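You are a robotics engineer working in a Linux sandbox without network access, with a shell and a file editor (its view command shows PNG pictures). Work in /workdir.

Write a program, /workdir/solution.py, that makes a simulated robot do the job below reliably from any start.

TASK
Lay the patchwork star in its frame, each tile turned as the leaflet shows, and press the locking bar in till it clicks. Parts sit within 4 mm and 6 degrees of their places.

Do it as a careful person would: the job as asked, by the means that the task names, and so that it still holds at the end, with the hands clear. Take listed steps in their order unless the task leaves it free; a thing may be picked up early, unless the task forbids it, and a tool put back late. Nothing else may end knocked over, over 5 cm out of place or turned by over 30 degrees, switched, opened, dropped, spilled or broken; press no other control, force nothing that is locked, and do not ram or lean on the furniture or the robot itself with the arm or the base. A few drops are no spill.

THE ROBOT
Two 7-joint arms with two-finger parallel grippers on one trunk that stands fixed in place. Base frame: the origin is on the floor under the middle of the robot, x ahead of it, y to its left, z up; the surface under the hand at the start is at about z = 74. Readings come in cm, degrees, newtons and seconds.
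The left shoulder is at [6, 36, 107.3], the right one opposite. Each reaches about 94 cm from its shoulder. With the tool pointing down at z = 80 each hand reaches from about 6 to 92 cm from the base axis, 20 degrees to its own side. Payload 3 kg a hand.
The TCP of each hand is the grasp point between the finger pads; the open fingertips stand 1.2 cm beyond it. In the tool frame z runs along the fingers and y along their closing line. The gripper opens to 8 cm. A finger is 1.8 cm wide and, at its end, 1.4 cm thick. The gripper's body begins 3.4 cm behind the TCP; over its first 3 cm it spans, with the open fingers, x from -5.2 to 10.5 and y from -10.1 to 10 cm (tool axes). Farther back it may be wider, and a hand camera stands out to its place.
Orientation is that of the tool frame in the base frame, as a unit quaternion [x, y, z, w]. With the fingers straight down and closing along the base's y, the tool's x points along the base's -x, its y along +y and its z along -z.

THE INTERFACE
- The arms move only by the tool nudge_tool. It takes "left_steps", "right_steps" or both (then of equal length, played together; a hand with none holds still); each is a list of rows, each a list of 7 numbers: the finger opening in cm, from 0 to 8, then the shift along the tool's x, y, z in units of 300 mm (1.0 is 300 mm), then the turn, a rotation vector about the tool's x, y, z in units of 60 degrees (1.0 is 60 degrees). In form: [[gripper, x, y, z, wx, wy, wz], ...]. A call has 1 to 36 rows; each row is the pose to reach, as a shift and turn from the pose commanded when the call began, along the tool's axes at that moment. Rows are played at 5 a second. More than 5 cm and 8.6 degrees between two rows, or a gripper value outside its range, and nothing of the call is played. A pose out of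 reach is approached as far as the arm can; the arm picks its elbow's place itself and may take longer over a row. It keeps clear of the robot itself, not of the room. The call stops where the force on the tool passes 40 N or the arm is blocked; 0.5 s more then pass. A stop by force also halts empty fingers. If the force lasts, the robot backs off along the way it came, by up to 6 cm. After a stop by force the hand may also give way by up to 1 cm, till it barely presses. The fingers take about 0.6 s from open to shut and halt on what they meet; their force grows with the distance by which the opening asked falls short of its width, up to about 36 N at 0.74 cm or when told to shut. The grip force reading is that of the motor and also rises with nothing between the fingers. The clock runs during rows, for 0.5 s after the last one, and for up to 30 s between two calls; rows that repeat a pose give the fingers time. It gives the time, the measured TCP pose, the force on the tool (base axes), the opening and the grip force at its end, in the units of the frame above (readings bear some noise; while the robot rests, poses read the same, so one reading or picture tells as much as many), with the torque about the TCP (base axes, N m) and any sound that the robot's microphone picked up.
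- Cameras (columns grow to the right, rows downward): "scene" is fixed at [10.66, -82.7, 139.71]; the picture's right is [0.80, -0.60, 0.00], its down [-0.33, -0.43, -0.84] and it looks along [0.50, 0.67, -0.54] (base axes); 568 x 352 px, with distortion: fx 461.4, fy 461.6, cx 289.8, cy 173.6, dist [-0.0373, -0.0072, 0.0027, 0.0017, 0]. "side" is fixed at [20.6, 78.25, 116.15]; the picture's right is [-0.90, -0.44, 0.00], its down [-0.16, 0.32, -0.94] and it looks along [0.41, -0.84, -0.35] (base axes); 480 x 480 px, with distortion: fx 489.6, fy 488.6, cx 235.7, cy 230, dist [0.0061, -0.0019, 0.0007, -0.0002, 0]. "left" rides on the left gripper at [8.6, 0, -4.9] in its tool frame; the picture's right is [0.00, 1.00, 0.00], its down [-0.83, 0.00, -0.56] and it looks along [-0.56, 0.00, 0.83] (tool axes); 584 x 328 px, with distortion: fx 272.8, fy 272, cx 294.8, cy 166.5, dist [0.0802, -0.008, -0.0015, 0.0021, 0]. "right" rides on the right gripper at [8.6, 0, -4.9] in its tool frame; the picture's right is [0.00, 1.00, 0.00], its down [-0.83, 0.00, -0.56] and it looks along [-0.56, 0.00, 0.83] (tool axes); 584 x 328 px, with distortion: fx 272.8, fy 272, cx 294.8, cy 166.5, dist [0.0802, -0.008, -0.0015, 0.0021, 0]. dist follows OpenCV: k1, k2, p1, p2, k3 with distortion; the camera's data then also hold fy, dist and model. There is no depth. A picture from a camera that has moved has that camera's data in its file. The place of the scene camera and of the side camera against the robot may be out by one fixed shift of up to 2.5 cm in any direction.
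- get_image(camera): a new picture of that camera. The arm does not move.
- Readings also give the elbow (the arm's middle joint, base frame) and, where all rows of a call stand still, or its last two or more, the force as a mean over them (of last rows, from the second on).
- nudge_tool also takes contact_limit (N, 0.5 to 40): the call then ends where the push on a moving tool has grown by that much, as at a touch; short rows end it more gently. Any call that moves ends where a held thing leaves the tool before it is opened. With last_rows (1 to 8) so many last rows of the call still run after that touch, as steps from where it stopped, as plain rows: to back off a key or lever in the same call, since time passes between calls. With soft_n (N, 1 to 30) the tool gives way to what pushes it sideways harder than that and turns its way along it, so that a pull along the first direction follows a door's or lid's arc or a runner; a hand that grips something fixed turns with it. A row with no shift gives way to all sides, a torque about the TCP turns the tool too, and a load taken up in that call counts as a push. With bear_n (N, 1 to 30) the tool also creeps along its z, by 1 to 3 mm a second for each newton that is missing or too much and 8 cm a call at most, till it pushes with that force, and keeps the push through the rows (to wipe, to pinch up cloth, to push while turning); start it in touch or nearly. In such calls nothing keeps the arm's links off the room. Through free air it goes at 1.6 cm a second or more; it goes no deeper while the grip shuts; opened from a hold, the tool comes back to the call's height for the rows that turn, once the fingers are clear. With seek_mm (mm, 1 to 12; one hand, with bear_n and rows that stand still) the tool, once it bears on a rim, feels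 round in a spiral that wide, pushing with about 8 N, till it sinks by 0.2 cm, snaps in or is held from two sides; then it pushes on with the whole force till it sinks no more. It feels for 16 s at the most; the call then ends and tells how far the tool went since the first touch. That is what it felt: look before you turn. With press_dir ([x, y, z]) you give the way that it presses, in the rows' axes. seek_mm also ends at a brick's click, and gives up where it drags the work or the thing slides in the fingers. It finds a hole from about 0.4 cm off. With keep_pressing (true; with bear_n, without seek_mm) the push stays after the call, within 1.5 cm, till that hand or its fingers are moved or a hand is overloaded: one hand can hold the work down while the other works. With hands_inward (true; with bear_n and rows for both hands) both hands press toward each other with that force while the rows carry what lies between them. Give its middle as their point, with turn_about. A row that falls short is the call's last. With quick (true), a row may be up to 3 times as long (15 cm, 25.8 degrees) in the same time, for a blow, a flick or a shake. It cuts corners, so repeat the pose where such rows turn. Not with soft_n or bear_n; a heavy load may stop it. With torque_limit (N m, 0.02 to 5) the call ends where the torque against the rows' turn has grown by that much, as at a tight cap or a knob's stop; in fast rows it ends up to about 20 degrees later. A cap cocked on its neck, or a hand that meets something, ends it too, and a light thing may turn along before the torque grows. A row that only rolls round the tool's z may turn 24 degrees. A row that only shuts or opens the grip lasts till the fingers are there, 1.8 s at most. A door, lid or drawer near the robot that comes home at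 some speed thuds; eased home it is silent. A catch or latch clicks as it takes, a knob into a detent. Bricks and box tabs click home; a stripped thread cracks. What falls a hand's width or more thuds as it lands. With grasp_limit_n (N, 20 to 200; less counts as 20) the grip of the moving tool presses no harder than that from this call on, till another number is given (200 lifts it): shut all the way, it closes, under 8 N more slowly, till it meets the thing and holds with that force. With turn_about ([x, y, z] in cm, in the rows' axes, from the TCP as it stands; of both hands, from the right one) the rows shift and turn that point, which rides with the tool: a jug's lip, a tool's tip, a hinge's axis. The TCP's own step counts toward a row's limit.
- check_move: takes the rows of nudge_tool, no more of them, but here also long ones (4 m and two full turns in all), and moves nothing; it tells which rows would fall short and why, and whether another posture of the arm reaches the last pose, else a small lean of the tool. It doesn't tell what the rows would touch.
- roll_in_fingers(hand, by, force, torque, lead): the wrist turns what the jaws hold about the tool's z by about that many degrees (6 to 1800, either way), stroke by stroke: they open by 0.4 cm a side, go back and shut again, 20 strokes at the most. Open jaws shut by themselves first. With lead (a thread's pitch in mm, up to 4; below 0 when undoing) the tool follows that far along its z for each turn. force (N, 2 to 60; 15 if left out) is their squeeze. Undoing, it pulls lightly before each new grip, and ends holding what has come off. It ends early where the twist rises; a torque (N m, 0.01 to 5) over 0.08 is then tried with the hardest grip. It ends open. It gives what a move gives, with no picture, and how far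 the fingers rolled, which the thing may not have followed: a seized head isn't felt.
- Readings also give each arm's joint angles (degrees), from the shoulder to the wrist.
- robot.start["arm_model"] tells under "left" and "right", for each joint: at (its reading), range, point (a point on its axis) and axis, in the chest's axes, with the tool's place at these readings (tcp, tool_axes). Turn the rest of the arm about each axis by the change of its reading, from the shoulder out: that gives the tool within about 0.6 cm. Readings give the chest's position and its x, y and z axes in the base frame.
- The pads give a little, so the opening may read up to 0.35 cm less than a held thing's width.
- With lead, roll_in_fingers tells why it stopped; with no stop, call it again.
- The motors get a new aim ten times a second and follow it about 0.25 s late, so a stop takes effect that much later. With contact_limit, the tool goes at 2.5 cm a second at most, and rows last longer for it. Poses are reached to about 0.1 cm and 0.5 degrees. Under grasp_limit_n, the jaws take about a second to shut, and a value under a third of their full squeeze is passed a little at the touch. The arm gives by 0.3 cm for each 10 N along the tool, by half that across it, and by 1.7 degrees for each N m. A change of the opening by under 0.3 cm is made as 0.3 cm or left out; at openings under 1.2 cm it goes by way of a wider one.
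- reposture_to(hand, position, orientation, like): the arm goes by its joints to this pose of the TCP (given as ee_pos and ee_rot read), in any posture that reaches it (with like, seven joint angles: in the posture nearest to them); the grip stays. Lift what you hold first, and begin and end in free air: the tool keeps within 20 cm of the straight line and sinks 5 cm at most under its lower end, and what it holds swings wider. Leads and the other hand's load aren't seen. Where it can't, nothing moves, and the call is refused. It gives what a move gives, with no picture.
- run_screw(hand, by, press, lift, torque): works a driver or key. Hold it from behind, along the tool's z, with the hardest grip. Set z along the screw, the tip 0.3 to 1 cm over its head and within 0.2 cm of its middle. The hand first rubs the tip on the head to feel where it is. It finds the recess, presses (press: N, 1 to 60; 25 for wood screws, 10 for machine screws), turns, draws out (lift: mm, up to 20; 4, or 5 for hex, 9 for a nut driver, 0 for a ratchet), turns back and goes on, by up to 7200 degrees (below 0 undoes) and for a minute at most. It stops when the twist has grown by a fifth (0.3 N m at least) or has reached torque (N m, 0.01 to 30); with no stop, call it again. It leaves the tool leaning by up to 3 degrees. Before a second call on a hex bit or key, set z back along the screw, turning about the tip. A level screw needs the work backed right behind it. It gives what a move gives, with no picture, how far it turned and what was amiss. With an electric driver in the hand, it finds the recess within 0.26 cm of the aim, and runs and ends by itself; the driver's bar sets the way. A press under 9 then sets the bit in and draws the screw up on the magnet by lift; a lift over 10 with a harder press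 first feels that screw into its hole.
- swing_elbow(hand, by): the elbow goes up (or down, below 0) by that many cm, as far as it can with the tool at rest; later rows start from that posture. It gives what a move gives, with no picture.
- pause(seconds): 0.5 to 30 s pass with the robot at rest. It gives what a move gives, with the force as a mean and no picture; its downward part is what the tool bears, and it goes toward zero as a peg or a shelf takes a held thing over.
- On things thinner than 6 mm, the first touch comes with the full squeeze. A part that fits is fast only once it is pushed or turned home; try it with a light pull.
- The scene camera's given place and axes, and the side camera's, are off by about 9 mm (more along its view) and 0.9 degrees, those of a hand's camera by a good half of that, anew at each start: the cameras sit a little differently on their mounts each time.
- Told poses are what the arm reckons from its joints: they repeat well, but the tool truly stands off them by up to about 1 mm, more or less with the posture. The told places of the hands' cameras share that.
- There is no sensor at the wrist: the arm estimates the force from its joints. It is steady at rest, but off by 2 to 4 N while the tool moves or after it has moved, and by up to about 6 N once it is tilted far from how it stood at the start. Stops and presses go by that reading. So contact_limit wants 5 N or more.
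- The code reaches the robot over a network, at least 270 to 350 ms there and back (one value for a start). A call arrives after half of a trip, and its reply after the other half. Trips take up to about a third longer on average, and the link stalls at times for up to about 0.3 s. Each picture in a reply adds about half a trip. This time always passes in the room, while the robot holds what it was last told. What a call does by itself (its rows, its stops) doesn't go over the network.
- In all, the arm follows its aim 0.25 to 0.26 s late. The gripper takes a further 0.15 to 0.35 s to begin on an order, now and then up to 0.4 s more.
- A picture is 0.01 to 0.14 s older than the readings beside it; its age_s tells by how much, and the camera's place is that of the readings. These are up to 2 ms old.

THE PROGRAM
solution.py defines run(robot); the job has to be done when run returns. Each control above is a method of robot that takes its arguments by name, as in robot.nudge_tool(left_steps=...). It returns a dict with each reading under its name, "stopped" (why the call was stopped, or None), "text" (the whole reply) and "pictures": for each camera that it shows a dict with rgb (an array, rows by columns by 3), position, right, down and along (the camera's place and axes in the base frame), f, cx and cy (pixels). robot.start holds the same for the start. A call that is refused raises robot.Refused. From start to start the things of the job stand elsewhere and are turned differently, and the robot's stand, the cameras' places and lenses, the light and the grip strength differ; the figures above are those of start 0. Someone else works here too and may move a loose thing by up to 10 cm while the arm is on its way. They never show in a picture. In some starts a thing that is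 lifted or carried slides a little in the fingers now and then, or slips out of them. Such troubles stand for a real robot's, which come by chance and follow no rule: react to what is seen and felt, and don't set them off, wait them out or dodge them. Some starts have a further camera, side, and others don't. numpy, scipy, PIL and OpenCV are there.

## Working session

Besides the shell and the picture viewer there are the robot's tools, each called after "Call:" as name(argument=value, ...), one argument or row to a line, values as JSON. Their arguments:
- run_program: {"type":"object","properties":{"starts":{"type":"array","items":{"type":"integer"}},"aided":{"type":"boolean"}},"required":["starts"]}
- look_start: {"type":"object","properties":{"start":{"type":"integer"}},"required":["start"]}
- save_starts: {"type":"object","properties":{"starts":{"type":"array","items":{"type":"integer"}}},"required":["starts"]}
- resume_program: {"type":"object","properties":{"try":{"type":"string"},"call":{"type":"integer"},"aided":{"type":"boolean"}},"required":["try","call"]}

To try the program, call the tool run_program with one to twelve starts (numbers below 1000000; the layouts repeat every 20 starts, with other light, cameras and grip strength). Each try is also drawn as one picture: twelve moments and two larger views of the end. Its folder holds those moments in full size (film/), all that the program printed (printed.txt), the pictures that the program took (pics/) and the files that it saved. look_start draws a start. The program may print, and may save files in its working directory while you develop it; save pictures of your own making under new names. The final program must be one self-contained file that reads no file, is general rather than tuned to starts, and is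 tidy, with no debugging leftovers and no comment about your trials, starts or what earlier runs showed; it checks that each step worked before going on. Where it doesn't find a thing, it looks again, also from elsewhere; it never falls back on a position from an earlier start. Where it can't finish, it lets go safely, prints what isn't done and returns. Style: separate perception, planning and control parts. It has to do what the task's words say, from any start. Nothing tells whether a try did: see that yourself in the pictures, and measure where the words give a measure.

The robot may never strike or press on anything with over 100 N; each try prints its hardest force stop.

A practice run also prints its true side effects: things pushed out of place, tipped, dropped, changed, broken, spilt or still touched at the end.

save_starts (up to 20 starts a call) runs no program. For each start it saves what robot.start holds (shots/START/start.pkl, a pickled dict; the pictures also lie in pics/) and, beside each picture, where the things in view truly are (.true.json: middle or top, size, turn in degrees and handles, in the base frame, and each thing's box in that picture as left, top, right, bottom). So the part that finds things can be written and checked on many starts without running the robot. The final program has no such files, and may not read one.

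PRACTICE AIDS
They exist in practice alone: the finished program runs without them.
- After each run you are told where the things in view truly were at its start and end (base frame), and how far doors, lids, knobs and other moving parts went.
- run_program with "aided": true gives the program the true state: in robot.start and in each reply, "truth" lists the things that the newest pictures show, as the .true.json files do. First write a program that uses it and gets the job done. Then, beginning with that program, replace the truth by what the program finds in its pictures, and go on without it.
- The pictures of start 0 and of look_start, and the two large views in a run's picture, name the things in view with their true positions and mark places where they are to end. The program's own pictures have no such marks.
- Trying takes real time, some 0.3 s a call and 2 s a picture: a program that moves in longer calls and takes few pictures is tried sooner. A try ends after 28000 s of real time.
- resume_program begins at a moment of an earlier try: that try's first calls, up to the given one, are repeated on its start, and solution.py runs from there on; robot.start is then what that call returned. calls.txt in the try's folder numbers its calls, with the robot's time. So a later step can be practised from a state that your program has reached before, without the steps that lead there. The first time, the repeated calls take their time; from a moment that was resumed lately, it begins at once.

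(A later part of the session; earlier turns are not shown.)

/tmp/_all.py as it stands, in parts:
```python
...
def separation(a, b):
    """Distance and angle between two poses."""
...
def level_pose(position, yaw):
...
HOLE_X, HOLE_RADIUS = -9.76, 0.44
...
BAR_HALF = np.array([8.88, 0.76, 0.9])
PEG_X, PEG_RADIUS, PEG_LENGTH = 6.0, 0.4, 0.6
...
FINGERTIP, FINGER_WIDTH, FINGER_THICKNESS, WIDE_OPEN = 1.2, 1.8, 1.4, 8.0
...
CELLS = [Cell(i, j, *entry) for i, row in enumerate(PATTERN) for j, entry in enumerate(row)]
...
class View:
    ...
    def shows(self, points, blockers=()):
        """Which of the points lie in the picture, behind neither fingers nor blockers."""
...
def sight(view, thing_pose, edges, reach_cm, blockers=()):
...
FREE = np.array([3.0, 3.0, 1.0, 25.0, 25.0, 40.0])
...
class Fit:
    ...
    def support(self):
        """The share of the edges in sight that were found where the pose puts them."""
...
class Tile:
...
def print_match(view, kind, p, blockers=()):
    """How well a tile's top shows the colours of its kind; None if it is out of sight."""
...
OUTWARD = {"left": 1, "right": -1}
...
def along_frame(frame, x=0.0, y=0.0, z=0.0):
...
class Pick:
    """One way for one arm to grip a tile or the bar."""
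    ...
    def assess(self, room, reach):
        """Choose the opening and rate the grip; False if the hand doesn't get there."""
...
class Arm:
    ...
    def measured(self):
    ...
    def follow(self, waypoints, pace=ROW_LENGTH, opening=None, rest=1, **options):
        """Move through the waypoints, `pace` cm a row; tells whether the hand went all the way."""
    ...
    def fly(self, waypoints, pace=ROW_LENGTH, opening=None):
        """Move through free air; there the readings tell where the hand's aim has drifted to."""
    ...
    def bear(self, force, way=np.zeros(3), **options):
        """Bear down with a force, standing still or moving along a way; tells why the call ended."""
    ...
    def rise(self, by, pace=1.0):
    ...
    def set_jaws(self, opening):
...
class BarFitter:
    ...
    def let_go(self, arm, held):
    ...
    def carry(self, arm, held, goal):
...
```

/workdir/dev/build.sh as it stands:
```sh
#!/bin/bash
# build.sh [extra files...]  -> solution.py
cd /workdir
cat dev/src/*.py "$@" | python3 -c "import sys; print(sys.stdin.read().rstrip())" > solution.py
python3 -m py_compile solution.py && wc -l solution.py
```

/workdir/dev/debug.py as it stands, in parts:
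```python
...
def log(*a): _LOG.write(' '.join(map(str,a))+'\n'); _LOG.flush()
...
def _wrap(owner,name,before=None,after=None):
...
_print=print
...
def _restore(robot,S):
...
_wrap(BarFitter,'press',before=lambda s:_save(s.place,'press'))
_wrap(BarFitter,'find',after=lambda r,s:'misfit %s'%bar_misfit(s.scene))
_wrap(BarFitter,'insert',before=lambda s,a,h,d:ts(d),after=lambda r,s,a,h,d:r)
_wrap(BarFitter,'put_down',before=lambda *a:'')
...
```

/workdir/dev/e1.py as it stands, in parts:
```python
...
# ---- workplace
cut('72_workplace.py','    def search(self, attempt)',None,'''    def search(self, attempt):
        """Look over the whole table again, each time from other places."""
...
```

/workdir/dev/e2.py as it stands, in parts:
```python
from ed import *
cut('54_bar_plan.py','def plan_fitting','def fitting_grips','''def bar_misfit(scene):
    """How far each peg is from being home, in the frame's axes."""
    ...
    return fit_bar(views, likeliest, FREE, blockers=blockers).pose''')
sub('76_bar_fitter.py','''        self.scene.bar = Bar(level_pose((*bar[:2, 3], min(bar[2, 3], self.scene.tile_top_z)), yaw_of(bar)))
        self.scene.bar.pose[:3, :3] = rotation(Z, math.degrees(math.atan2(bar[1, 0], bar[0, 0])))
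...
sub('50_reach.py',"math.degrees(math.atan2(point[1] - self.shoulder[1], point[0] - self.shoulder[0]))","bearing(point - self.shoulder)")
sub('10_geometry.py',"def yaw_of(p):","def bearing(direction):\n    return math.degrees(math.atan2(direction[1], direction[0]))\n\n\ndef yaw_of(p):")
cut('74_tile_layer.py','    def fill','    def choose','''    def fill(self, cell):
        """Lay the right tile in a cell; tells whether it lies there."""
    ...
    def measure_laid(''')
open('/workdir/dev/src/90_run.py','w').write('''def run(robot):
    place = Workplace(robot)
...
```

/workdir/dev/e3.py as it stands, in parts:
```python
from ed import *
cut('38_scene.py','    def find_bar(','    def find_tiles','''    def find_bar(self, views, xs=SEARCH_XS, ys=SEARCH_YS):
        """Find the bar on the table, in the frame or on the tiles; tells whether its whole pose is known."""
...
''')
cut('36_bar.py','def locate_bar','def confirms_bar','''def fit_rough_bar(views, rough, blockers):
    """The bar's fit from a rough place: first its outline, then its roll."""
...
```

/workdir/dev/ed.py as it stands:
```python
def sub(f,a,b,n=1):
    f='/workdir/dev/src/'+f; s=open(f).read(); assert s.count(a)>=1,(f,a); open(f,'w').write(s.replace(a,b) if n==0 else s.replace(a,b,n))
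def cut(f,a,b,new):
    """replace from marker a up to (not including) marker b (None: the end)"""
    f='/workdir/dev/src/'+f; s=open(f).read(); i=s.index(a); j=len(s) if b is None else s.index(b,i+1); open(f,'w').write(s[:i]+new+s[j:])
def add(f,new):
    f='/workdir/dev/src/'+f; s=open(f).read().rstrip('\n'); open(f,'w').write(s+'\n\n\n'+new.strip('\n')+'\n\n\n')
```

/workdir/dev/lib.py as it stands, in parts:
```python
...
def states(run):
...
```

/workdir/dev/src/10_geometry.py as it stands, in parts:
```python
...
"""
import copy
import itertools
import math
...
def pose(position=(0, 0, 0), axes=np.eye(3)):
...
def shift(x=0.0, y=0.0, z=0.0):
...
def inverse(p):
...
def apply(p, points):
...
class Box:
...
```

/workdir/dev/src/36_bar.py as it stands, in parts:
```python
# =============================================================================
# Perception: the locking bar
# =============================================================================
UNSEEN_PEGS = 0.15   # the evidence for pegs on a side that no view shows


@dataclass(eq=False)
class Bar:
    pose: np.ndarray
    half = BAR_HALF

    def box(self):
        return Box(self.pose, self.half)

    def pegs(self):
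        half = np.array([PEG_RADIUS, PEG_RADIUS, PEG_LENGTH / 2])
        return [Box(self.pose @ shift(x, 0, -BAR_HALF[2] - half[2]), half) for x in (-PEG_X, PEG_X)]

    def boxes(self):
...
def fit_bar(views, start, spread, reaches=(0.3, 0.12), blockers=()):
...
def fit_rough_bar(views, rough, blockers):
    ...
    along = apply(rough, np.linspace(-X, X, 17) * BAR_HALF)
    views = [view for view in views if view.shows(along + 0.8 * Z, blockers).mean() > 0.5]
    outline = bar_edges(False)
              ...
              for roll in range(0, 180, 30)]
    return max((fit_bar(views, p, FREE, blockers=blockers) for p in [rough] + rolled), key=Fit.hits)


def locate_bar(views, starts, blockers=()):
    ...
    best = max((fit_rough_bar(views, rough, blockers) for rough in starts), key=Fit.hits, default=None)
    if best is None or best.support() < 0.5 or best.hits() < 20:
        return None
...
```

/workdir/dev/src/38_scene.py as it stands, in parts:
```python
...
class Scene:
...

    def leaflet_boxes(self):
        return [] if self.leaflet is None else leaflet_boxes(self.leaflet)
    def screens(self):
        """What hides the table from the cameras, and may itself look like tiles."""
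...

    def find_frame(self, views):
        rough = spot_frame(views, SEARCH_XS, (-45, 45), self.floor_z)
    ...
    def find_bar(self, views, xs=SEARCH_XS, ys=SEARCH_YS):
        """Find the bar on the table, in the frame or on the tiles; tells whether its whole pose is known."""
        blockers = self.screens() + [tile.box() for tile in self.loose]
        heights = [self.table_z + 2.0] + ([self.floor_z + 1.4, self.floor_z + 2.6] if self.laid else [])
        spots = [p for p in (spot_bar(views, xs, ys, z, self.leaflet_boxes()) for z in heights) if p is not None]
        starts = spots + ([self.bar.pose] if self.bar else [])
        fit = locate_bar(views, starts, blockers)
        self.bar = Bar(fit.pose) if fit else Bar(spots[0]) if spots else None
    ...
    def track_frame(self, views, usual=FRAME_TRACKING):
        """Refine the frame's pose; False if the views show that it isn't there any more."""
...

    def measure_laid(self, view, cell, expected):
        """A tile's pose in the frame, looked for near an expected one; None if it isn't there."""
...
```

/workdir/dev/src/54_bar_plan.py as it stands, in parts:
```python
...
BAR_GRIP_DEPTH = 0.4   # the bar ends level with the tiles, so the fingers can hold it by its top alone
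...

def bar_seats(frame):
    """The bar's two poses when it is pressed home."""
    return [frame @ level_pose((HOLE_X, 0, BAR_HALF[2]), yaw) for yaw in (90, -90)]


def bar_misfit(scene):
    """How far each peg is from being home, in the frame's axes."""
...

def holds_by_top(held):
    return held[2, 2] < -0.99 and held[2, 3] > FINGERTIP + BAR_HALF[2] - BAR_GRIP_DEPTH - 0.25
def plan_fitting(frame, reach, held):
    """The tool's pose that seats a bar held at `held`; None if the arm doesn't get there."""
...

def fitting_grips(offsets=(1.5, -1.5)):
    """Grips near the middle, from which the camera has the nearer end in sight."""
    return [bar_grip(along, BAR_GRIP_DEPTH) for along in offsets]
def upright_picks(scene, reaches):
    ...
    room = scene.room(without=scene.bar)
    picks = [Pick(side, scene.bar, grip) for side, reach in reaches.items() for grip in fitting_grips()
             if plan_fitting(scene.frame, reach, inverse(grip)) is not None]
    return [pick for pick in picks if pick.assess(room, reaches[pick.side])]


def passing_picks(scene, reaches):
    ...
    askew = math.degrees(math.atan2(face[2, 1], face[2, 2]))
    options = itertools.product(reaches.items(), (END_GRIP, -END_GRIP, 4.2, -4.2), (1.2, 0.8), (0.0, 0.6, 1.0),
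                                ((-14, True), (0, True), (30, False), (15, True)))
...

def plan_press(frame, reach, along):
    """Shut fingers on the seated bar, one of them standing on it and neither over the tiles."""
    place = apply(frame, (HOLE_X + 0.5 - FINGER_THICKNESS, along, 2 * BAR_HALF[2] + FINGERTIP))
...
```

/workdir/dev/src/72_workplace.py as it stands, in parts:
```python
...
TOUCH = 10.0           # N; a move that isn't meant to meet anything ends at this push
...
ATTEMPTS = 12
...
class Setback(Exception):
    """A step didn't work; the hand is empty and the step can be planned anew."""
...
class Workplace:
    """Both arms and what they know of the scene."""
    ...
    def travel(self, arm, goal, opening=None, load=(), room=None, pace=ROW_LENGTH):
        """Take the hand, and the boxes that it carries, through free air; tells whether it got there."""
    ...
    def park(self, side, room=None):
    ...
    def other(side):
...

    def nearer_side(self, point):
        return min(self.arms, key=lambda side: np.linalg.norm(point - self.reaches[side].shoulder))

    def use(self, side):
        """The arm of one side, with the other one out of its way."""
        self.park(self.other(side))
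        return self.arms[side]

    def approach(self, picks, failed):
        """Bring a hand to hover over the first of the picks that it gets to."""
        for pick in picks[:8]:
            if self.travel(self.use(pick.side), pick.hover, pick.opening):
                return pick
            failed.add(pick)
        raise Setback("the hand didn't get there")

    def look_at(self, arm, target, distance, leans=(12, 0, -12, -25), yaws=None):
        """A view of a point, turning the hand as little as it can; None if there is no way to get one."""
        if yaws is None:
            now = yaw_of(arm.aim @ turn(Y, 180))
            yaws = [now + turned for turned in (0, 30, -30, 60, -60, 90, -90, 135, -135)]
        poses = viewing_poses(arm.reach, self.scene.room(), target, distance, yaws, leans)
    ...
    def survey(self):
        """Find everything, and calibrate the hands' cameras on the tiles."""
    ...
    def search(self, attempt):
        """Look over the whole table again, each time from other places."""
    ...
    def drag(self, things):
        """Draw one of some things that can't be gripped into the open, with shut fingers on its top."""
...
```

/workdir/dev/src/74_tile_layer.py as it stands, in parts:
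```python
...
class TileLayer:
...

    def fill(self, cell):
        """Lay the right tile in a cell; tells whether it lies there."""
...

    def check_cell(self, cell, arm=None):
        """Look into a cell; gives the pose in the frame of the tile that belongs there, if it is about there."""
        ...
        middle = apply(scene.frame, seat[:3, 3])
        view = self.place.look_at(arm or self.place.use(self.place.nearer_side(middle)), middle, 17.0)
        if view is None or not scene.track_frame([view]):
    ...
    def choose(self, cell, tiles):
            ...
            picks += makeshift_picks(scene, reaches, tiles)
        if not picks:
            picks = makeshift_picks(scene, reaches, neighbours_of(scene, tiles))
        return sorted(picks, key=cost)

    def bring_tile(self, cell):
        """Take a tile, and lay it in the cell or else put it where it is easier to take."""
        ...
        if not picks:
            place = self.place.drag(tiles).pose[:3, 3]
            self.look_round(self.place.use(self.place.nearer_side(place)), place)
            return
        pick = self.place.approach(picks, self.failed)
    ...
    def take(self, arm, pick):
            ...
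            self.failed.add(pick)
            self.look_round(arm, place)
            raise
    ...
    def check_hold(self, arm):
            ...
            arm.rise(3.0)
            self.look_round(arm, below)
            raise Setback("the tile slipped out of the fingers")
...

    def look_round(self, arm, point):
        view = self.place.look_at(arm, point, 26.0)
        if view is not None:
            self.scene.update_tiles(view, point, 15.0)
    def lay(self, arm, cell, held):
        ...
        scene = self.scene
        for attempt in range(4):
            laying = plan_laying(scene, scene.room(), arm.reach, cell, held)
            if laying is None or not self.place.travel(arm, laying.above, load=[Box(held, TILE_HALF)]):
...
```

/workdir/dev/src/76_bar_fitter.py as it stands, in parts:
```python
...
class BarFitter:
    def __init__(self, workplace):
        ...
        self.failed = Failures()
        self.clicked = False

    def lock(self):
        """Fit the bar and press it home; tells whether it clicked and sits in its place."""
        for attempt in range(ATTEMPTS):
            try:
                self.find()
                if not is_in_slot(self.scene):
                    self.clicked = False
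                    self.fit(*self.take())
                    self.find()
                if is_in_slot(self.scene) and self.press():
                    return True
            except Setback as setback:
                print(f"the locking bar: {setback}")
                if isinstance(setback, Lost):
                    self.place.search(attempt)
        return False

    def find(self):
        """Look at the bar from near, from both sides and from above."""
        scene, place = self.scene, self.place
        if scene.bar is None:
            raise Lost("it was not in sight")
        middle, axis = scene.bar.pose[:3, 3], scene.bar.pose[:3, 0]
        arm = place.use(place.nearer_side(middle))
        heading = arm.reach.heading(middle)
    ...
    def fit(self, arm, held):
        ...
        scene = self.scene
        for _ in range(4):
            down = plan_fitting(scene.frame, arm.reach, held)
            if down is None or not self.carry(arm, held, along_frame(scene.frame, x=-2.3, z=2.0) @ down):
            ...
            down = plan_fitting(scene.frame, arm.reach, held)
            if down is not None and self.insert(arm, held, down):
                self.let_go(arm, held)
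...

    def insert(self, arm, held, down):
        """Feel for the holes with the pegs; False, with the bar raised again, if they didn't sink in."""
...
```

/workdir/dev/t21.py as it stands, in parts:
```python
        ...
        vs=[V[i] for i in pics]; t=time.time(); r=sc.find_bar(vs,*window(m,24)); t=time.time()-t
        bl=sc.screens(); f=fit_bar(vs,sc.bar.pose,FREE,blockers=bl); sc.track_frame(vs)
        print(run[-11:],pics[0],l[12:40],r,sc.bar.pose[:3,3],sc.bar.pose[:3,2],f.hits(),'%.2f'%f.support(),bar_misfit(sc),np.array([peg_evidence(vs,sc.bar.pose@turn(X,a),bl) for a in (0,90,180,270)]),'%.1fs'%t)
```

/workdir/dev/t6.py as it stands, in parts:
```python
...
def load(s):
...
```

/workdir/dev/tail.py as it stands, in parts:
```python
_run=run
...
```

View /workdir/view/sheet.png

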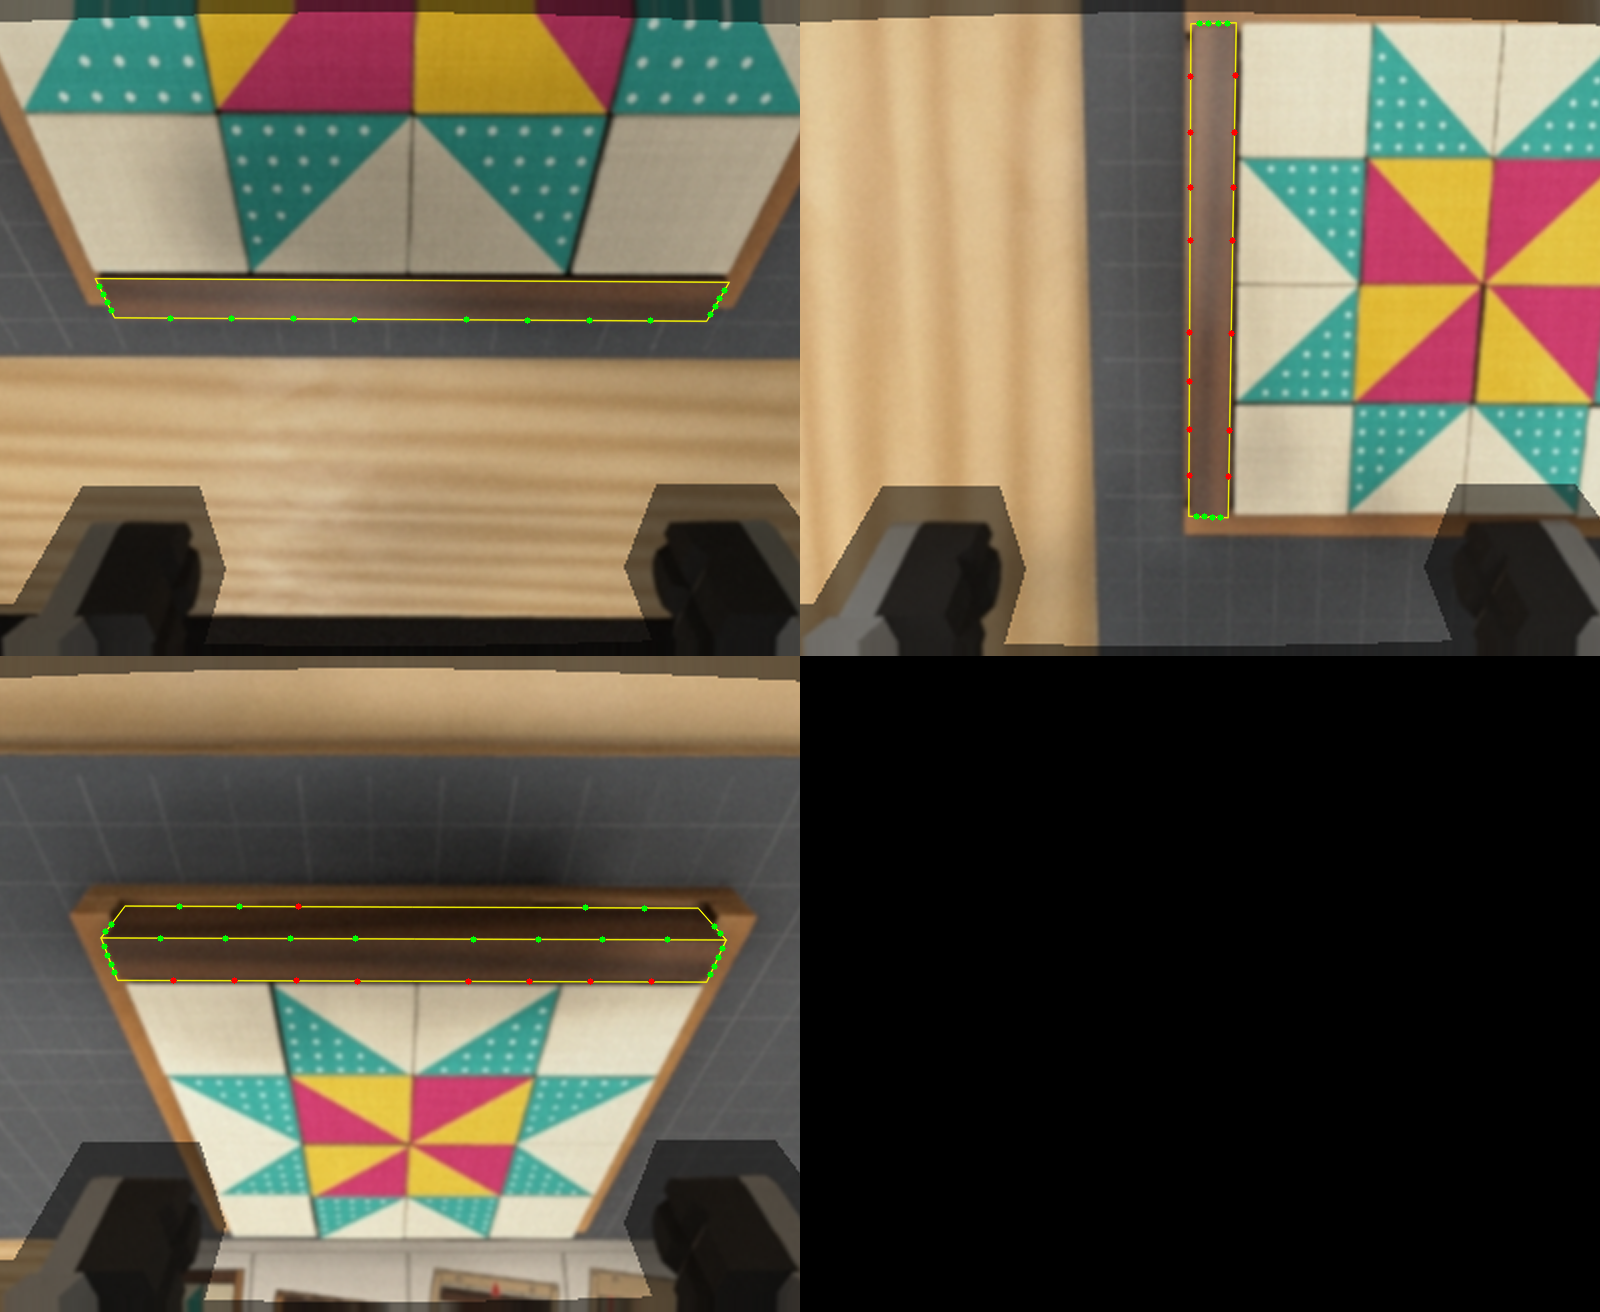

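```bash
cd /workdir/dev; cat > e4.py <<'E'
from ed import *
sub('38_scene.py',"""        blockers = self.screens() + [tile.box() for tile in self.loose]
        heights""","""        blockers = [Box(box.pose, box.half + (0.35, 0.35, 0.2)) for box in self.screens()]
        blockers += [tile.box() for tile in self.loose]
        heights""")
sub('36_bar.py',"best.support() < 0.5 or","best.support() < 0.45 or")
sub('38_scene.py','''    def measure_laid(''','''    def take_back(self, first):
        """Count the laid tiles from a cell on as loose again."""
        for cell in CELLS[CELLS.index(first):]:
            if cell in self.laid:
                self.loose.append(Tile(cell.kind, self.frame @ self.laid.pop(cell)))

    def measure_laid(''')
cut('54_bar_plan.py','def bar_misfit','def holds_by_top','''def peg_offsets(scene):
    """How far the right and the left peg are from being home, in the frame's axes."""
    pegs = apply(inverse(scene.frame) @ scene.bar.pose, [(x, 0, -BAR_HALF[2]) for x in (-PEG_X, PEG_X)])
    return pegs[np.argsort(pegs[:, 1])] - [(HOLE_X, y, 0) for y in (-PEG_X, PEG_X)]


def is_in_slot(scene):
    """Whether the bar stands with both pegs in or at their holes."""
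    return (abs(peg_offsets(scene)) < (0.55, 0.55, PEG_LENGTH + 0.45)).all()


def high_pegs(scene):
    """The places along the frame's edge of the pegs that have not sunk into their holes."""
    return [y for y, offset in zip((-PEG_X, PEG_X), peg_offsets(scene)) if offset[2] > 0.4]


''')
sub('54_bar_plan.py',"""    picks = [Pick(side, scene.bar, grip) for side, reach in reaches.items() for grip in fitting_grips()
             if plan_fitting(scene.frame, reach, inverse(grip)) is not None]
    return [pick for pick in picks if pick.assess(room, reaches[pick.side])]
""","""    for along in (1.5, 4.5, 7.0):
        picks = [Pick(side, scene.bar, grip) for side, reach in reaches.items()
                 for grip in fitting_grips((along, -along))
                 if plan_fitting(scene.frame, reach, inverse(grip)) is not None]
        picks = [pick for pick in picks if pick.assess(room, reaches[pick.side])]
        if picks:
            break
    return picks
""")
sub('54_bar_plan.py','''def fitting_grips(offsets=(1.5, -1.5)):
    """Grips near the middle, from which the camera has the nearer end in sight."""''','''def fitting_grips(offsets):
    """Grips by the top, from which the camera has the nearer end in sight."""''')
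sub('54_bar_plan.py','''def plan_press(frame, reach, along):
    """Shut fingers on the seated bar, one of them standing on it and neither over the tiles."""''','''def plan_press(frame, reach, along):
    """Shut fingers on the bar when it is home, one of them standing on it and neither over the tiles."""''')
sub('54_bar_plan.py',"(1.2, 0.8), (0.0","(1.2, 0.8, 0.55), (0.0")
cut('76_bar_fitter.py','        self.clicked = False','    def find','''        self.clicked = False
        self.rubs = self.presses = 0

    def lock(self):
        """Fit the bar and press it home; tells whether it clicked and sits in its place."""
        for attempt in range(2 * ATTEMPTS):
            try:
                self.find()
                seated = is_in_slot(self.scene) and not high_pegs(self.scene)
                if seated and (self.clicked or self.presses >= 2):
                    return self.clicked
                if seated:
                    self.press()
                elif is_in_slot(self.scene) and self.rubs < 2:
                    self.rub(high_pegs(self.scene)[0])
                else:
                    self.clicked, self.rubs, self.presses = False, 0, 0
                    self.fit(*self.take())
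            except Setback as setback:
                print(f"the locking bar: {setback}")
                if isinstance(setback, Lost):
                    self.place.search(attempt)
        return False

''')
sub('76_bar_fitter.py',"""        if not picks:
            self.place.drag([scene.bar])
""","""        if not picks and is_in_slot(scene):
            raise Setback("it stands too low in its slot to be gripped")
        if not picks:
            self.place.drag([scene.bar])
""")
sub('76_bar_fitter.py',"        for _ in range(4):\n            down = plan_fitting","        for attempt in range(4):\n            down = plan_fitting")
sub('76_bar_fitter.py',"self.insert(arm, held, down):","self.insert(arm, held, down, attempt > 0):")
cut('76_bar_fitter.py','    def insert',None,'''    def insert(self, arm, held, down, depth_will_do):
        """Feel for the holes with the pegs; False, with the bar raised again, if they didn't sink in."""
        arm.fly([shift(z=2.0) @ down, shift(z=PEG_LENGTH + 0.5) @ down], pace=1.0)
        self.check_hold(arm, held)
        sank = "sank" in arm.bear(FEELING_FORCE, seek_mm=FEELING_WIDTH_MM)
        self.check_hold(arm, held)
        height = arm.measured[2, 3] - down[2, 3]
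        if (sank and height < PEG_LENGTH) or (depth_will_do and height < BAR_GRIP_DEPTH + 0.12):
            return True
        arm.rise(2.0)
        return False

    @contextlib.contextmanager
    def fingers_over(self, along):
        """Bring shut fingers over a place of the bar in its slot; then raise them, and note a click."""
        arm = self.place.use(self.place.nearer_side(self.scene.bar.pose[:3, 3]))
        tool = plan_press(self.scene.frame, arm.reach, along)
        if not self.place.travel(arm, shift(z=2.5) @ tool, 0.0):
            raise Setback("the hand didn't get over it")
        arm.sounds.clear()
        yield arm, tool
        arm.rise(tool[2, 3] + 3.0 - arm.aim[2, 3])
        self.clicked |= any(word in sound for sound in arm.sounds for word in ("snap", "click"))

    def rub(self, along):
        """Work a peg that stands on the rim of its hole into it."""
        self.rubs += 1
        with self.fingers_over(along) as (arm, tool):
            arm.follow([shift(z=PEG_LENGTH + 0.6) @ tool], pace=0.5)
            arm.bear(FEELING_FORCE, seek_mm=FEELING_WIDTH_MM)

    def press(self):
        """Press on the bar, harder each time, till it clicks."""
        self.presses += 1
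        for along, force in PRESSES:
            with self.fingers_over(along) as (arm, tool):
                arm.follow([shift(z=0.6) @ tool], pace=0.5, rest=0)
                arm.follow([shift(z=-ARM_GIVE * force) @ tool], pace=0.15, rest=3)
            if self.clicked:
                return


''')
sub('10_geometry.py',"import copy\n","import contextlib\nimport copy\n")
cut('74_tile_layer.py','    def fill','    def check_cell','''    def lay_all(self):
        """Lay the whole pattern, row by row; tells whether it is seen to be complete."""
        for _ in range(3):
            if not all(self.fill(cell) for cell in CELLS):
                return False
            flawed = self.review()
            if not flawed:
                return True
            self.scene.take_back(flawed[0])
        return False

    def review(self):
        """Look over the laid tiles; gives the cells whose tile is no longer as the leaflet shows it."""
        scene, middle = self.scene, self.scene.frame[:3, 3]
        arm = self.place.use(self.place.nearer_side(middle))
        view = self.place.look_at(arm, middle, 27.0, (20, 10, 0))
        if view is not None and not scene.track_frame([view]):
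            self.place.find_frame(arm, [])
        for cell, p in list(scene.laid.items()):
            if view is None or (print_match(view, cell.kind, scene.frame @ p) or 0) < 0.65:
                del scene.laid[cell]
                self.check_cell(cell, arm)
        return [cell for cell in CELLS if cell not in scene.laid]

    def fill(self, cell):
        """Lay the right tile in a cell; tells whether it lies there."""
        for attempt in range(ATTEMPTS):
            if cell in self.scene.laid:
                break
            try:
                self.bring_tile(cell)
            except Setback as setback:
                print(f"{cell}: {setback}")
                if isinstance(setback, Lost):
                    self.take_stock(cell, attempt)
        return cell in self.scene.laid

    def take_stock(self, cell, attempt):
        """Look for a missing tile: in its cell, all over the table, and closely at the frame."""
        self.check_cell(cell)
        if cell not in self.scene.laid:
            self.place.search(attempt)
            self.look_round(self.scene.frame[:3, 3])

''')
sub('74_tile_layer.py','''    def look_round(self, arm, point):
        view = self.place.look_at(arm, point, 26.0)
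''','''    def look_round(self, point, arm=None):
        view = self.place.look_at(arm or self.place.use_nearer(point), point, 26.0)
''')
sub('74_tile_layer.py','''            place = self.place.drag(tiles).pose[:3, 3]
            self.look_round(self.place.use(self.place.nearer_side(place)), place)
''','''            self.look_round(self.place.drag(tiles).pose[:3, 3])
''')
sub('74_tile_layer.py',"self.look_round(arm, place)","self.look_round(place, arm)")
sub('74_tile_layer.py',"self.look_round(arm, below)","self.look_round(below, arm)")
sub('74_tile_layer.py',"self.place.use(self.place.nearer_side(middle))","self.place.use_nearer(middle)",0)
sub('76_bar_fitter.py',"place.use(place.nearer_side(middle))","place.use_nearer(middle)")
sub('76_bar_fitter.py',"self.place.use(self.place.nearer_side(self.scene.bar.pose[:3, 3]))","self.place.use_nearer(self.scene.bar.pose[:3, 3])")
cut('72_workplace.py','    def nearer_side','    def approach','''    def use(self, side):
        """The arm of one side, with the other one out of its way."""
        self.park(self.other(side))
        return self.arms[side]

    def use_nearer(self, point):
        return self.use(min(self.arms, key=lambda side: np.linalg.norm(point - self.reaches[side].shoulder)))

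    def withdraw(self):
        """Set down whatever a hand still holds, and take both hands away."""
        for side, arm in self.arms.items():
            if arm.gap > arm.opening + 0.3:
                arm.follow([shift(z=self.scene.table_z - arm.aim[2, 3]) @ arm.aim], pace=0.5, contact_limit=TOUCH)
                arm.set_jaws(min(arm.gap + 1.0, WIDE_OPEN))
                arm.rise(4.0)
            self.park(side)

''')
open('/workdir/dev/src/90_run.py','w').write('''# =============================================================================
# The job
# =============================================================================
def run(robot):
    place, locked = Workplace(robot), False
    try:
        place.survey()
        layer = TileLayer(place)
        if layer.lay_all():
            locked = BarFitter(place).lock()
            layer.review()
    except Exception as trouble:
        print(f"The work was broken off: {trouble!r}")
    place.withdraw()
    undone = [f"{cell} is not in its place" for cell in CELLS if cell not in place.scene.laid]
    undone += [] if locked else ["the locking bar has not clicked home"]
    print("Not done: " + "; ".join(undone) + "." if undone else "The star is laid and the bar has clicked home.")
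''')
E
python3 e4.py; sed -i "s/'misfit %s'%bar_misfit(s.scene)/'pegs %s %s'%tuple(peg_offsets(s.scene))/; s/before=lambda s,a,h,d:ts(d),after=lambda r,s,a,h,d:r/before=lambda s,a,h,d,w:ts(d),after=lambda r,*a:r/" debug.py
cat >> debug.py <<'E'
_wrap(BarFitter,'rub',before=lambda s,a:a)
_wrap(TileLayer,'review',after=lambda r,s:[str(c) for c in r])
def print(*a):
    import traceback
    log('PRINT',*a); _print(*a)
    if 'broken off' in str(a[0]): log(traceback.format_exc())
E
sed -i 's/bar_misfit(sc)/abs(peg_offsets(sc)).max(0)/; s/bl=sc.screens();/bl=[Box(b.pose,b.half+(.35,.35,.2)) for b in sc.screens()];/' t21.py; python3 t21.py '012_start1*' | cut -c1-200; grep "STATE" ../runs/012_start9/log.txt | tail -4 | cut -c1-40
```

```text
012_start12 94 True [ 69.41 -49.03  76.8 ]  True [ 69.41 -49.03  76.8 ] [ 0. -0.  1.] 100 0.96 [17.79 46.14  0.13] [ 0.15 -0.    0.01 -0.01] 17.7s
012_start12 99 True [57.64 -9.16 76.97] z-a True [57.69 -9.18 76.83] [-0.04  0.    1.  ] 49 0.77 [0.1  0.   0.18] [ 0.15  0.15 -0.    0.03] 16.5s
012_start12 102 False [57.44 -7.96 75.97] z- True [57.6  -9.15 76.79] [-0.06  0.    1.  ] 47 0.77 [0.05 0.02 0.15] [0.15 0.15 0.01 0.02] 14.9s
012_start12 113 False [57.48 -8.01 75.97] z- True [57.67 -9.16 76.72] [-0.05  0.    1.  ] 49 0.80 [0.07 0.02 0.06] [ 0.15  0.15 -0.    0.01] 13.8s
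012_start12 124 True [57.6  -9.18 76.63] z-a True [57.59 -9.16 76.65] [-0.01  0.    1.  ] 41 0.68 [0.04 0.01 0.05] [ 0.15  0.15 -0.   -0.  ] 13.5s
012_start12 127 True [57.62 -9.17 76.66] z-a True [57.65 -9.17 76.68] [-0.05  0.    1.  ] 47 0.77 [0.07 0.01 0.01] [ 0.15  0.15 -0.   -0.  ] 13.0s
012_start16 88 True [ 86.64 -36.34  75.77]  True [ 86.64 -36.34  75.77] [-0.99 -0.11 -0.05] 105 0.82 [25.97 37.49  0.04] [ 0.36  0.01 -0.06  0.15] 9.9s
012_start16 95 True [62.24  1.19 76.86] z-a True [62.22  1.29 76.74] [ 0.13 -0.    0.99] 52 0.71 [0.29 0.   0.08] [0.15 0.15 0.01 0.01] 13.8s
012_start16 98 True [62.38  1.29 76.71] z-a True [62.15  1.5  76.54] [-0.01  0.08  1.  ] 37 0.54 [0.19 0.17 0.6 ] [ 0.15  0.15  0.01 -0.  ] 13.4s
fill STATE #451
lock STATE #491
fit STATE #508 [-1.5  0.   1.7] z-axis [
press STATE #534
```

```bash
cd /workdir/dev; cat > e5.py <<'E'
from ed import *
cut('54_bar_plan.py','def bar_seats','def peg_offsets','')
sub('20_things.py','def leaflet_boxes','''def bar_seats(frame):
    """The bar's two poses when it is pressed home."""
    return [frame @ level_pose((HOLE_X, 0, BAR_HALF[2]), yaw) for yaw in (90, -90)]


def leaflet_boxes''')
sub('38_scene.py',"""        starts = spots + ([self.bar.pose] if self.bar else [])
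""","""        seat = bar_seats(self.frame)[0] @ shift(z=0.2)
        starts = spots + ([self.bar.pose] if self.bar else [])
        starts += [seat] if any(separation(p, seat)[0] < 3.0 for p in starts) else []
""")
sub('36_bar.py',"""    views = [view for view in views if view.shows(along + 0.8 * Z, blockers).mean() > 0.5]""","""    views = [view for view in views if view.shows(along + 1.5 * Z, blockers).mean() > 0.5]""")
sub('36_bar.py',"""    return max((fit_bar(views, p, FREE, blockers=blockers) for p in [rough] + rolled), key=Fit.hits)""","""    return max((fit_bar(views, p, FREE, (0.3, 0.12), blockers) for p in [rough] + rolled), key=Fit.hits)""")
E
python3 e5.py;  python3 t21.py '012_*' | cut -c1-12,45-200
```

```text
012_start12 True [ 69.41 -49.03  76.8 ] [ 0. -0.  1.] 100 0.96 [17.79 46.14  0.13] [ 0.15 -0.    0.01 -0.01] 16.2s
012_start12 True [57.69 -9.18 76.83] [-0.04  0.    1.  ] 49 0.77 [0.1  0.   0.18] [ 0.15  0.15 -0.    0.03] 16.8s
012_start12  True [57.64 -9.17 76.7 ] [-0.05 -0.    1.  ] 46 0.75 [0.06 0.   0.03] [0.15 0.15 0.01 0.02] 17.0s
012_start12  True [57.67 -9.16 76.72] [-0.05  0.    1.  ] 49 0.80 [0.07 0.02 0.06] [ 0.15  0.15 -0.    0.01] 17.4s
012_start12  True [57.59 -9.16 76.65] [-0.01  0.    1.  ] 41 0.68 [0.04 0.01 0.05] [ 0.15  0.15 -0.   -0.  ] 17.7s
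012_start12  True [57.65 -9.17 76.68] [-0.05  0.    1.  ] 47 0.77 [0.07 0.01 0.01] [ 0.15 -0.   -0.    0.15] 17.7s
012_start16 True [ 86.64 -36.34  75.77] [-0.99 -0.11 -0.05] 105 0.82 [25.97 37.49  0.04] [ 0.36  0.01 -0.06  0.15] 13.1s
012_start16 True [62.22  1.3  76.73] [ 0.14 -0.    0.99] 52 0.71 [0.28 0.   0.07] [0.15 0.15 0.01 0.01] 18.5s
012_start16 True [62.36  1.29 76.73] [-0.06  0.    1.  ] 42 0.72 [0.07 0.01 0.04] [0.15 0.01 0.   0.15] 15.9s
/012_start3 True [ 69.21 -38.86  76.68] [0. 0. 1.] 100 0.96 [17.42 45.97  0.08] [0.15 0.01 0.01 0.01] 14.5s
/012_start3 True [57.53  0.88 76.75] [-0.04  0.    1.  ] 54 0.68 [0.02 0.   0.16] [0.15 0.15 0.01 0.01] 18.0s
/012_start3 True [57.55  0.91 76.65] [-0.06 -0.    1.  ] 49 0.80 [0.04 0.02 0.05] [ 0.15  0.15 -0.    0.03] 17.9s
/012_start9 True [ 69.47 -48.98  76.74] [0.   0.01 1.  ] 101 0.97 [17.54 46.    0.08] [0.15 0.01 0.02 0.01] 16.2s
/012_start9 True [57.72 -9.05 76.77] [-0.05 -0.    1.  ] 46 0.71 [0.09 0.02 0.12] [ 0.15  0.15 -0.    0.01] 18.0s
/012_start9 True [57.74 -9.05 76.77] [-0.04 -0.    1.  ] 44 0.75 [0.09 0.01 0.12] [ 0.15  0.01 -0.01  0.15] 18.2s
/012_start9 True [57.66 -9.03 76.64] [-0.01  0.    1.  ] 53 0.79 [0.03 0.01 0.02] [ 0.15  0.15 -0.    0.01] 15.6s
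```

```bash
cd /workdir/dev; cat > mkstate.py <<'E'
import pickle,sys,base64
SS=[]
for a in sys.argv[1:]:
    run,call=a.split(':'); f=open('/workdir/runs/%s/states.pk'%run,'rb'); S=None
    while True:
        try: n,w,s=pickle.load(f)
        except EOFError: break
        if n==int(call): S=s
    SS.append(S)
open('/workdir/dev/st.py','w').write('''import base64
SS=_pk.loads(base64.b64decode(%r))
def _which(robot):
    return int(np.argmin([sum(np.linalg.norm(np.array(robot.start[k+'_ee_pos'])-S['arms'][k][0][:3,3]) for k in OUTWARD) for S in SS]))
'''%base64.b64encode(pickle.dumps(SS)))
E
python3 mkstate.py 012_start9:508 012_start3:489 012_start12:535 012_start16:530
cat > x10.py <<'E'
MIS=[(-0.22,0.0,0.66),(-2.3,0.5,2.0),(3.0,1.0,3.0),(-0.5,0.6,1.6)]
def run(robot):
    i=_which(robot); S=SS[i]; place=_restore(robot,S); f=BarFitter(place); sc=place.scene; arm=place.arms[S['side']]; held=S['held']
    down=plan_fitting(sc.frame,arm.reach,held); x,y,z=MIS[i]
    f.carry(arm,held,along_frame(sc.frame,x,y,3.0)@down); arm.follow([along_frame(sc.frame,x,y,z)@down],pace=0.4,contact_limit=8)
    f.let_go(arm,held); r=f.lock(); print('locked',r)
    if i==0:
        for along in (6,-6):
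            with f.fingers_over(along) as (arm,tool):
                arm.follow([shift(z=-1.2) @ tool], pace=0.15, rest=3)
    print(TileLayer(place).review())
    place.withdraw()
E
cd ..; dev/build.sh dev/debug.py dev/st.py dev/x10.py dev/tail.py; cat > dev/bl.sh <<'E'
#!/bin/bash
# bl.sh RUN [from-regex]: condensed log
sed -n "/${2:-^lock}/,\$p" /workdir/runs/$1/log.txt | grep  "^[a-zA-Z]\|stopped\|snap\|thud\|File\| pic " | grep -v "^track\|^press\|^search\|^$" | sed 's/q7 [-0-9/]* //; s/stopped in row [0-9]* ([a-z]* hand)//; s/; the comm.*//; s/^  #[0-9]* pic \([0-9]*\) .*/p\1/' | awk '/^p[0-9]/{printf "%s ",$0;next}{print}' | cut -c1-200
E
chmod +x dev/bl.sh
```

```text
2671 solution.py
```

Call:
resume_program(
  try="012_start9",
  call=508,
)

```text
start 9: the program ran to its end; ended at 988 s after 41 calls; force stops 0; side effects: none; picture: runs/013_start9/film.png
truly, at the start (base frame, cm): plain tile middle [50.6, -14.9, 75.5], turned 171.0 degrees; star point tile middle [66.7, 13.8, 75.9], turned -28.0 degrees; star point tile middle [65.7, -34.7, 75.9], turned 18.0 degrees; plain tile middle [58.4, 19.0, 75.9], turned 148.0 degrees; star point tile middle [69.1, 32.7, 75.9], turned -112.0 degrees; pinwheel tile middle [58.4, -40.9, 75.9], turned -57.0 degrees; pinwheel tile middle [78.7, 33.8, 75.9], turned 180.0 degrees; star point tile middle [75.9, -25.9, 75.9], turned -4.0 degrees; star point tile middle [84.8, 22.7, 75.4], turned -7.0 degrees; pinwheel tile middle [76.2, 15.3, 75.9], turned 126.0 degrees; pinwheel tile middle [65.9, -43.1, 75.9], turned -78.0 degrees; star point tile middle [67.2, -25.9, 75.9], turned 175.0 degrees; plain tile middle [82.8, -34.5, 75.8], turned -119.0 degrees; star point tile middle [65.5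, 6.5, 75.9], turned -9.0 degrees; star point tile middle [75.2, -32.5, 75.9], turned 82.0 degrees; plain tile middle [56.1, -26.2, 75.9], turned 83.0 degrees
truly, at the end (base frame, cm): plain tile middle [74.1, -2.2, 76.7], turned -90.0 degrees; star point tile middle [69.6, -2.2, 76.7], turned -90.0 degrees; star point tile middle [69.7, -15.6, 76.7], turned 0.0 degrees; plain tile middle [60.7, -2.2, 76.7], turned 180.0 degrees; star point tile middle [65.1, -2.2, 76.7], turned 180.0 degrees; pinwheel tile middle [69.7, -6.6, 76.7], turned 90.0 degrees; pinwheel tile middle [69.7, -11.0, 76.7], turned 0.0 degrees; star point tile middle [65.2, -15.5, 76.7], turned 90.0 degrees; star point tile middle [60.9, -11.1, 76.7], turned -90.0 degrees; pinwheel tile middle [65.2, -6.6, 76.7], turned 180.0 degrees; pinwheel tile middle [65.3, -11.1, 76.7], turned -90.0 degrees; star point tile middle [74.1, -11.1, 76.7], turned 180.0 degrees; plain tile middle [60.8, -15.6, 76.7], turned -90.0 degrees; star point tile middle [74.1, -6.6, 76.7], turned 90.0 degrees; star point tile middle [60.8, -6.6, 76.7], turned 0.0 degrees; plain tile middle [74.1, -15.6, 76.7], turned 90.0 degrees
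locked True
[]
```

Call:
resume_program(
  try="012_start16",
  call=530,
)

```text
start 16: the program ran to its end; ended at 1293 s after 141 calls; force stops 0; side effects: none; picture: runs/014_start16/film.png
truly, at the start (base frame, cm): plain tile middle [56.3, -8.7, 75.6], turned -18.0 degrees; star point tile middle [73.4, 18.9, 75.9], turned 51.0 degrees; star point tile middle [75.6, -41.5, 75.9], turned -38.0 degrees; plain tile middle [56.0, 6.8, 75.6], turned 139.0 degrees; star point tile middle [81.2, 18.0, 75.9], turned -147.0 degrees; pinwheel tile middle [64.4, -34.4, 75.9], turned -164.0 degrees; pinwheel tile middle [77.0, 43.1, 75.9], turned -60.0 degrees; star point tile middle [80.9, -15.9, 75.9], turned -4.0 degrees; star point tile middle [80.6, 26.2, 75.9], turned -4.0 degrees; pinwheel tile middle [86.5, 42.2, 75.9], turned -111.0 degrees; pinwheel tile middle [72.1, -32.0, 75.9], turned -176.0 degrees; star point tile middle [72.2, -15.9, 75.9], turned 175.0 degrees; plain tile middle [79.2, -26.4, 75.9], turned -129.0 degrees; star point tile middle [77.6, 35.1, 75.9], turned 27.0 degrees; star point tile middle [72.4, -23.9, 75.9], turned 3.0 degrees; plain tile middle [58.7, 16.7, 75.9], turned -22.0 degrees
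truly, at the end (base frame, cm): plain tile middle [78.8, 7.7, 76.7], turned -90.0 degrees; star point tile middle [78.9, 3.3, 76.7], turned 90.0 degrees; star point tile middle [65.5, 3.3, 76.7], turned 0.0 degrees; plain tile middle [78.8, -5.6, 76.7], turned 90.0 degrees; star point tile middle [74.3, 7.7, 76.7], turned -90.0 degrees; pinwheel tile middle [70.0, 3.3, 76.7], turned -180.0 degrees; pinwheel tile middle [74.4, 3.3, 76.7], turned 90.0 degrees; star point tile middle [69.9, -5.5, 76.7], turned 90.0 degrees; star point tile middle [65.5, -1.1, 76.7], turned -90.0 degrees; pinwheel tile middle [69.9, -1.1, 76.7], turned -90.0 degrees; pinwheel tile middle [74.6, -1.1, 76.7], turned 0.0 degrees; star point tile middle [79.0, -1.1, 76.7], turned -180.0 degrees; plain tile middle [65.5, -5.6, 76.7], turned -90.0 degrees; star point tile middle [69.9, 7.7, 76.7], turned -180.0 degrees; star point tile middle [74.3, -5.5, 76.7], turned 0.0 degrees; plain tile middle [65.5, 7.7, 76.7], turned 0.0 degrees
the locking bar: the fingers didn't get hold of it
the locking bar: the fingers didn't get hold of it
the locking bar: the fingers didn't get hold of it
the locking bar: the fingers didn't get hold of it
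the locking bar: it was not under the hand
locked True
[]
```

```bash
cd /workdir; for r in 013_start9 014_start16; do echo == $r; dev/bl.sh $r; done
```

```text
== 013_start9
lock STATE #5
p0 p1 p2 find_bar -> True [57.74 -8.95 76.78] z-axis [-0.05  0.    1.  ] x-axis [-0. -1. -0.]
find -> pegs [0.05 0.   0.13] [0.11 0.   0.13]
  #18 921s r (56.80 -8.96 78.01 y90 t0) e [0.03 0.02 0.8 ] 0.3 F [-4.7  0.  17.7] gap 0.00/0.0  snap
p3 p4 p5 find_bar -> True [57.73 -8.95 76.66] z-axis [-0.06 -0.    1.  ] x-axis [ 0. -1. -0.]
find -> pegs [0.09 0.   0.01] [0.08 0.   0.01]
PRINT locked True
p6 review -> []
PRINT []
== 014_start16
lock STATE #5
p0 p1 p2 find_bar -> True [61.92  1.72 77.47] z-axis [-0.01 -0.02  1.  ] x-axis [ 0.01 -1.   -0.02]
find -> pegs [-0.65  0.65  0.69] [-0.74  0.65  0.88]
approach -> left bar (61.92 1.72 77.47 y-89.6 t0.9) cost 0.0 open 2.8 grip [-1.5  0.   1.7]
p3 PRINT the locking bar: the fingers didn't get hold of it
p4 p5 p6 find_bar -> True [61.96  1.71 77.49] z-axis [-0.03 -0.02  1.  ] x-axis [ 0.01 -1.   -0.02]
find -> pegs [-0.58  0.65  0.71] [-0.66  0.65  0.91]
approach -> left bar (61.96 1.71 77.49 y-89.6 t2.2) cost 0.0 open 2.8 grip [-1.5  0.   1.7]
p7 PRINT the locking bar: the fingers didn't get hold of it
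p8 p9 p10 find_bar -> True [61.97  1.72 77.46] z-axis [-0.03 -0.02  1.  ] x-axis [ 0.01 -1.   -0.02]
find -> pegs [-0.58  0.66  0.69] [-0.66  0.66  0.87]
approach -> left bar (61.97 1.72 77.46 y-89.5 t2.0) cost 0.0 open 2.8 grip [-1.5  0.   1.7]
p11 PRINT the locking bar: the fingers didn't get hold of it
p12 p13 p14 find_bar -> True [61.95  1.71 77.49] z-axis [-0.02 -0.02  1.  ] x-axis [ 0.   -1.   -0.02]
find -> pegs [-0.61  0.65  0.69] [-0.65  0.64  0.93]
approach -> left bar (61.95 1.71 77.49 y-89.7 t1.5) cost 0.0 open 2.8 grip [-1.5  0.   1.7]
p15 PRINT the locking bar: the fingers didn't get hold of it
p16 p17 p18 find_bar -> True [61.98  1.71 77.5 ] z-axis [-0.04 -0.02  1.  ] x-axis [ 0.01 -1.   -0.02]
find -> pegs [-0.54  0.65  0.72] [-0.63  0.65  0.9 ]
approach -> left bar (61.98 1.71 77.50 y-89.5 t2.4) cost 0.0 open 2.8 grip [-1.5  0.   1.7]
p19 PRINT the locking bar: it was not under the hand
p20 p21 p22 find_bar -> True [61.97  1.72 77.46] z-axis [-0.04 -0.02  1.  ] x-axis [ 0.01 -1.   -0.02]
find -> pegs [-0.58  0.66  0.67] [-0.65  0.66  0.87]
approach -> right bar (61.97 1.72 77.46 y-89.6 t2.3) cost 0.1 open 2.8 grip [1.5 0.  1.7]
p23 fit STATE #103 [-1.5  0.   1.7] z-axis [-0.  0. -1.] x-axis [ 1. -0. -0.]
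p24 measure_held_bar -> [-1.49  0.    1.7 ] z-axis [-0.  0. -1.] x-axis [ 1. -0. -0.]
insert (62.42 -0.35 78.39 y90 t0)
  #108 1202s r (62.42 -0.35 79.49 y90 t0) e [-0.01 -0.1  -0.63] 0.6 F [-0.4 -0.3  0.5] gap 1.47/0.6 : it sank and bears again, or is held from two sides
insert -> True
p25 p26 p27 find_bar -> True [62.36  1.01 76.77] z-axis [0.09 0.   1.  ] x-axis [ 0. -1.  0.]
find -> pegs [-0.27  0.02  0.09] [-0.23  0.02  0.08]
  #126 1252s l (61.63 0.98 78.04 y-90 t0) e [0.07 0.06 0.81] 0.2 F [-5.3  2.7 17.5] gap 0.00/0.0  snap
p28 p29 p30 find_bar -> True [62.41  0.98 76.65] z-axis [ 0.07 -0.    1.  ] x-axis [ 0. -1. -0.]
find -> pegs [-0.18 -0.   -0.05] [-0.18 -0.   -0.02]
PRINT locked True
p31 review -> []
PRINT []
```

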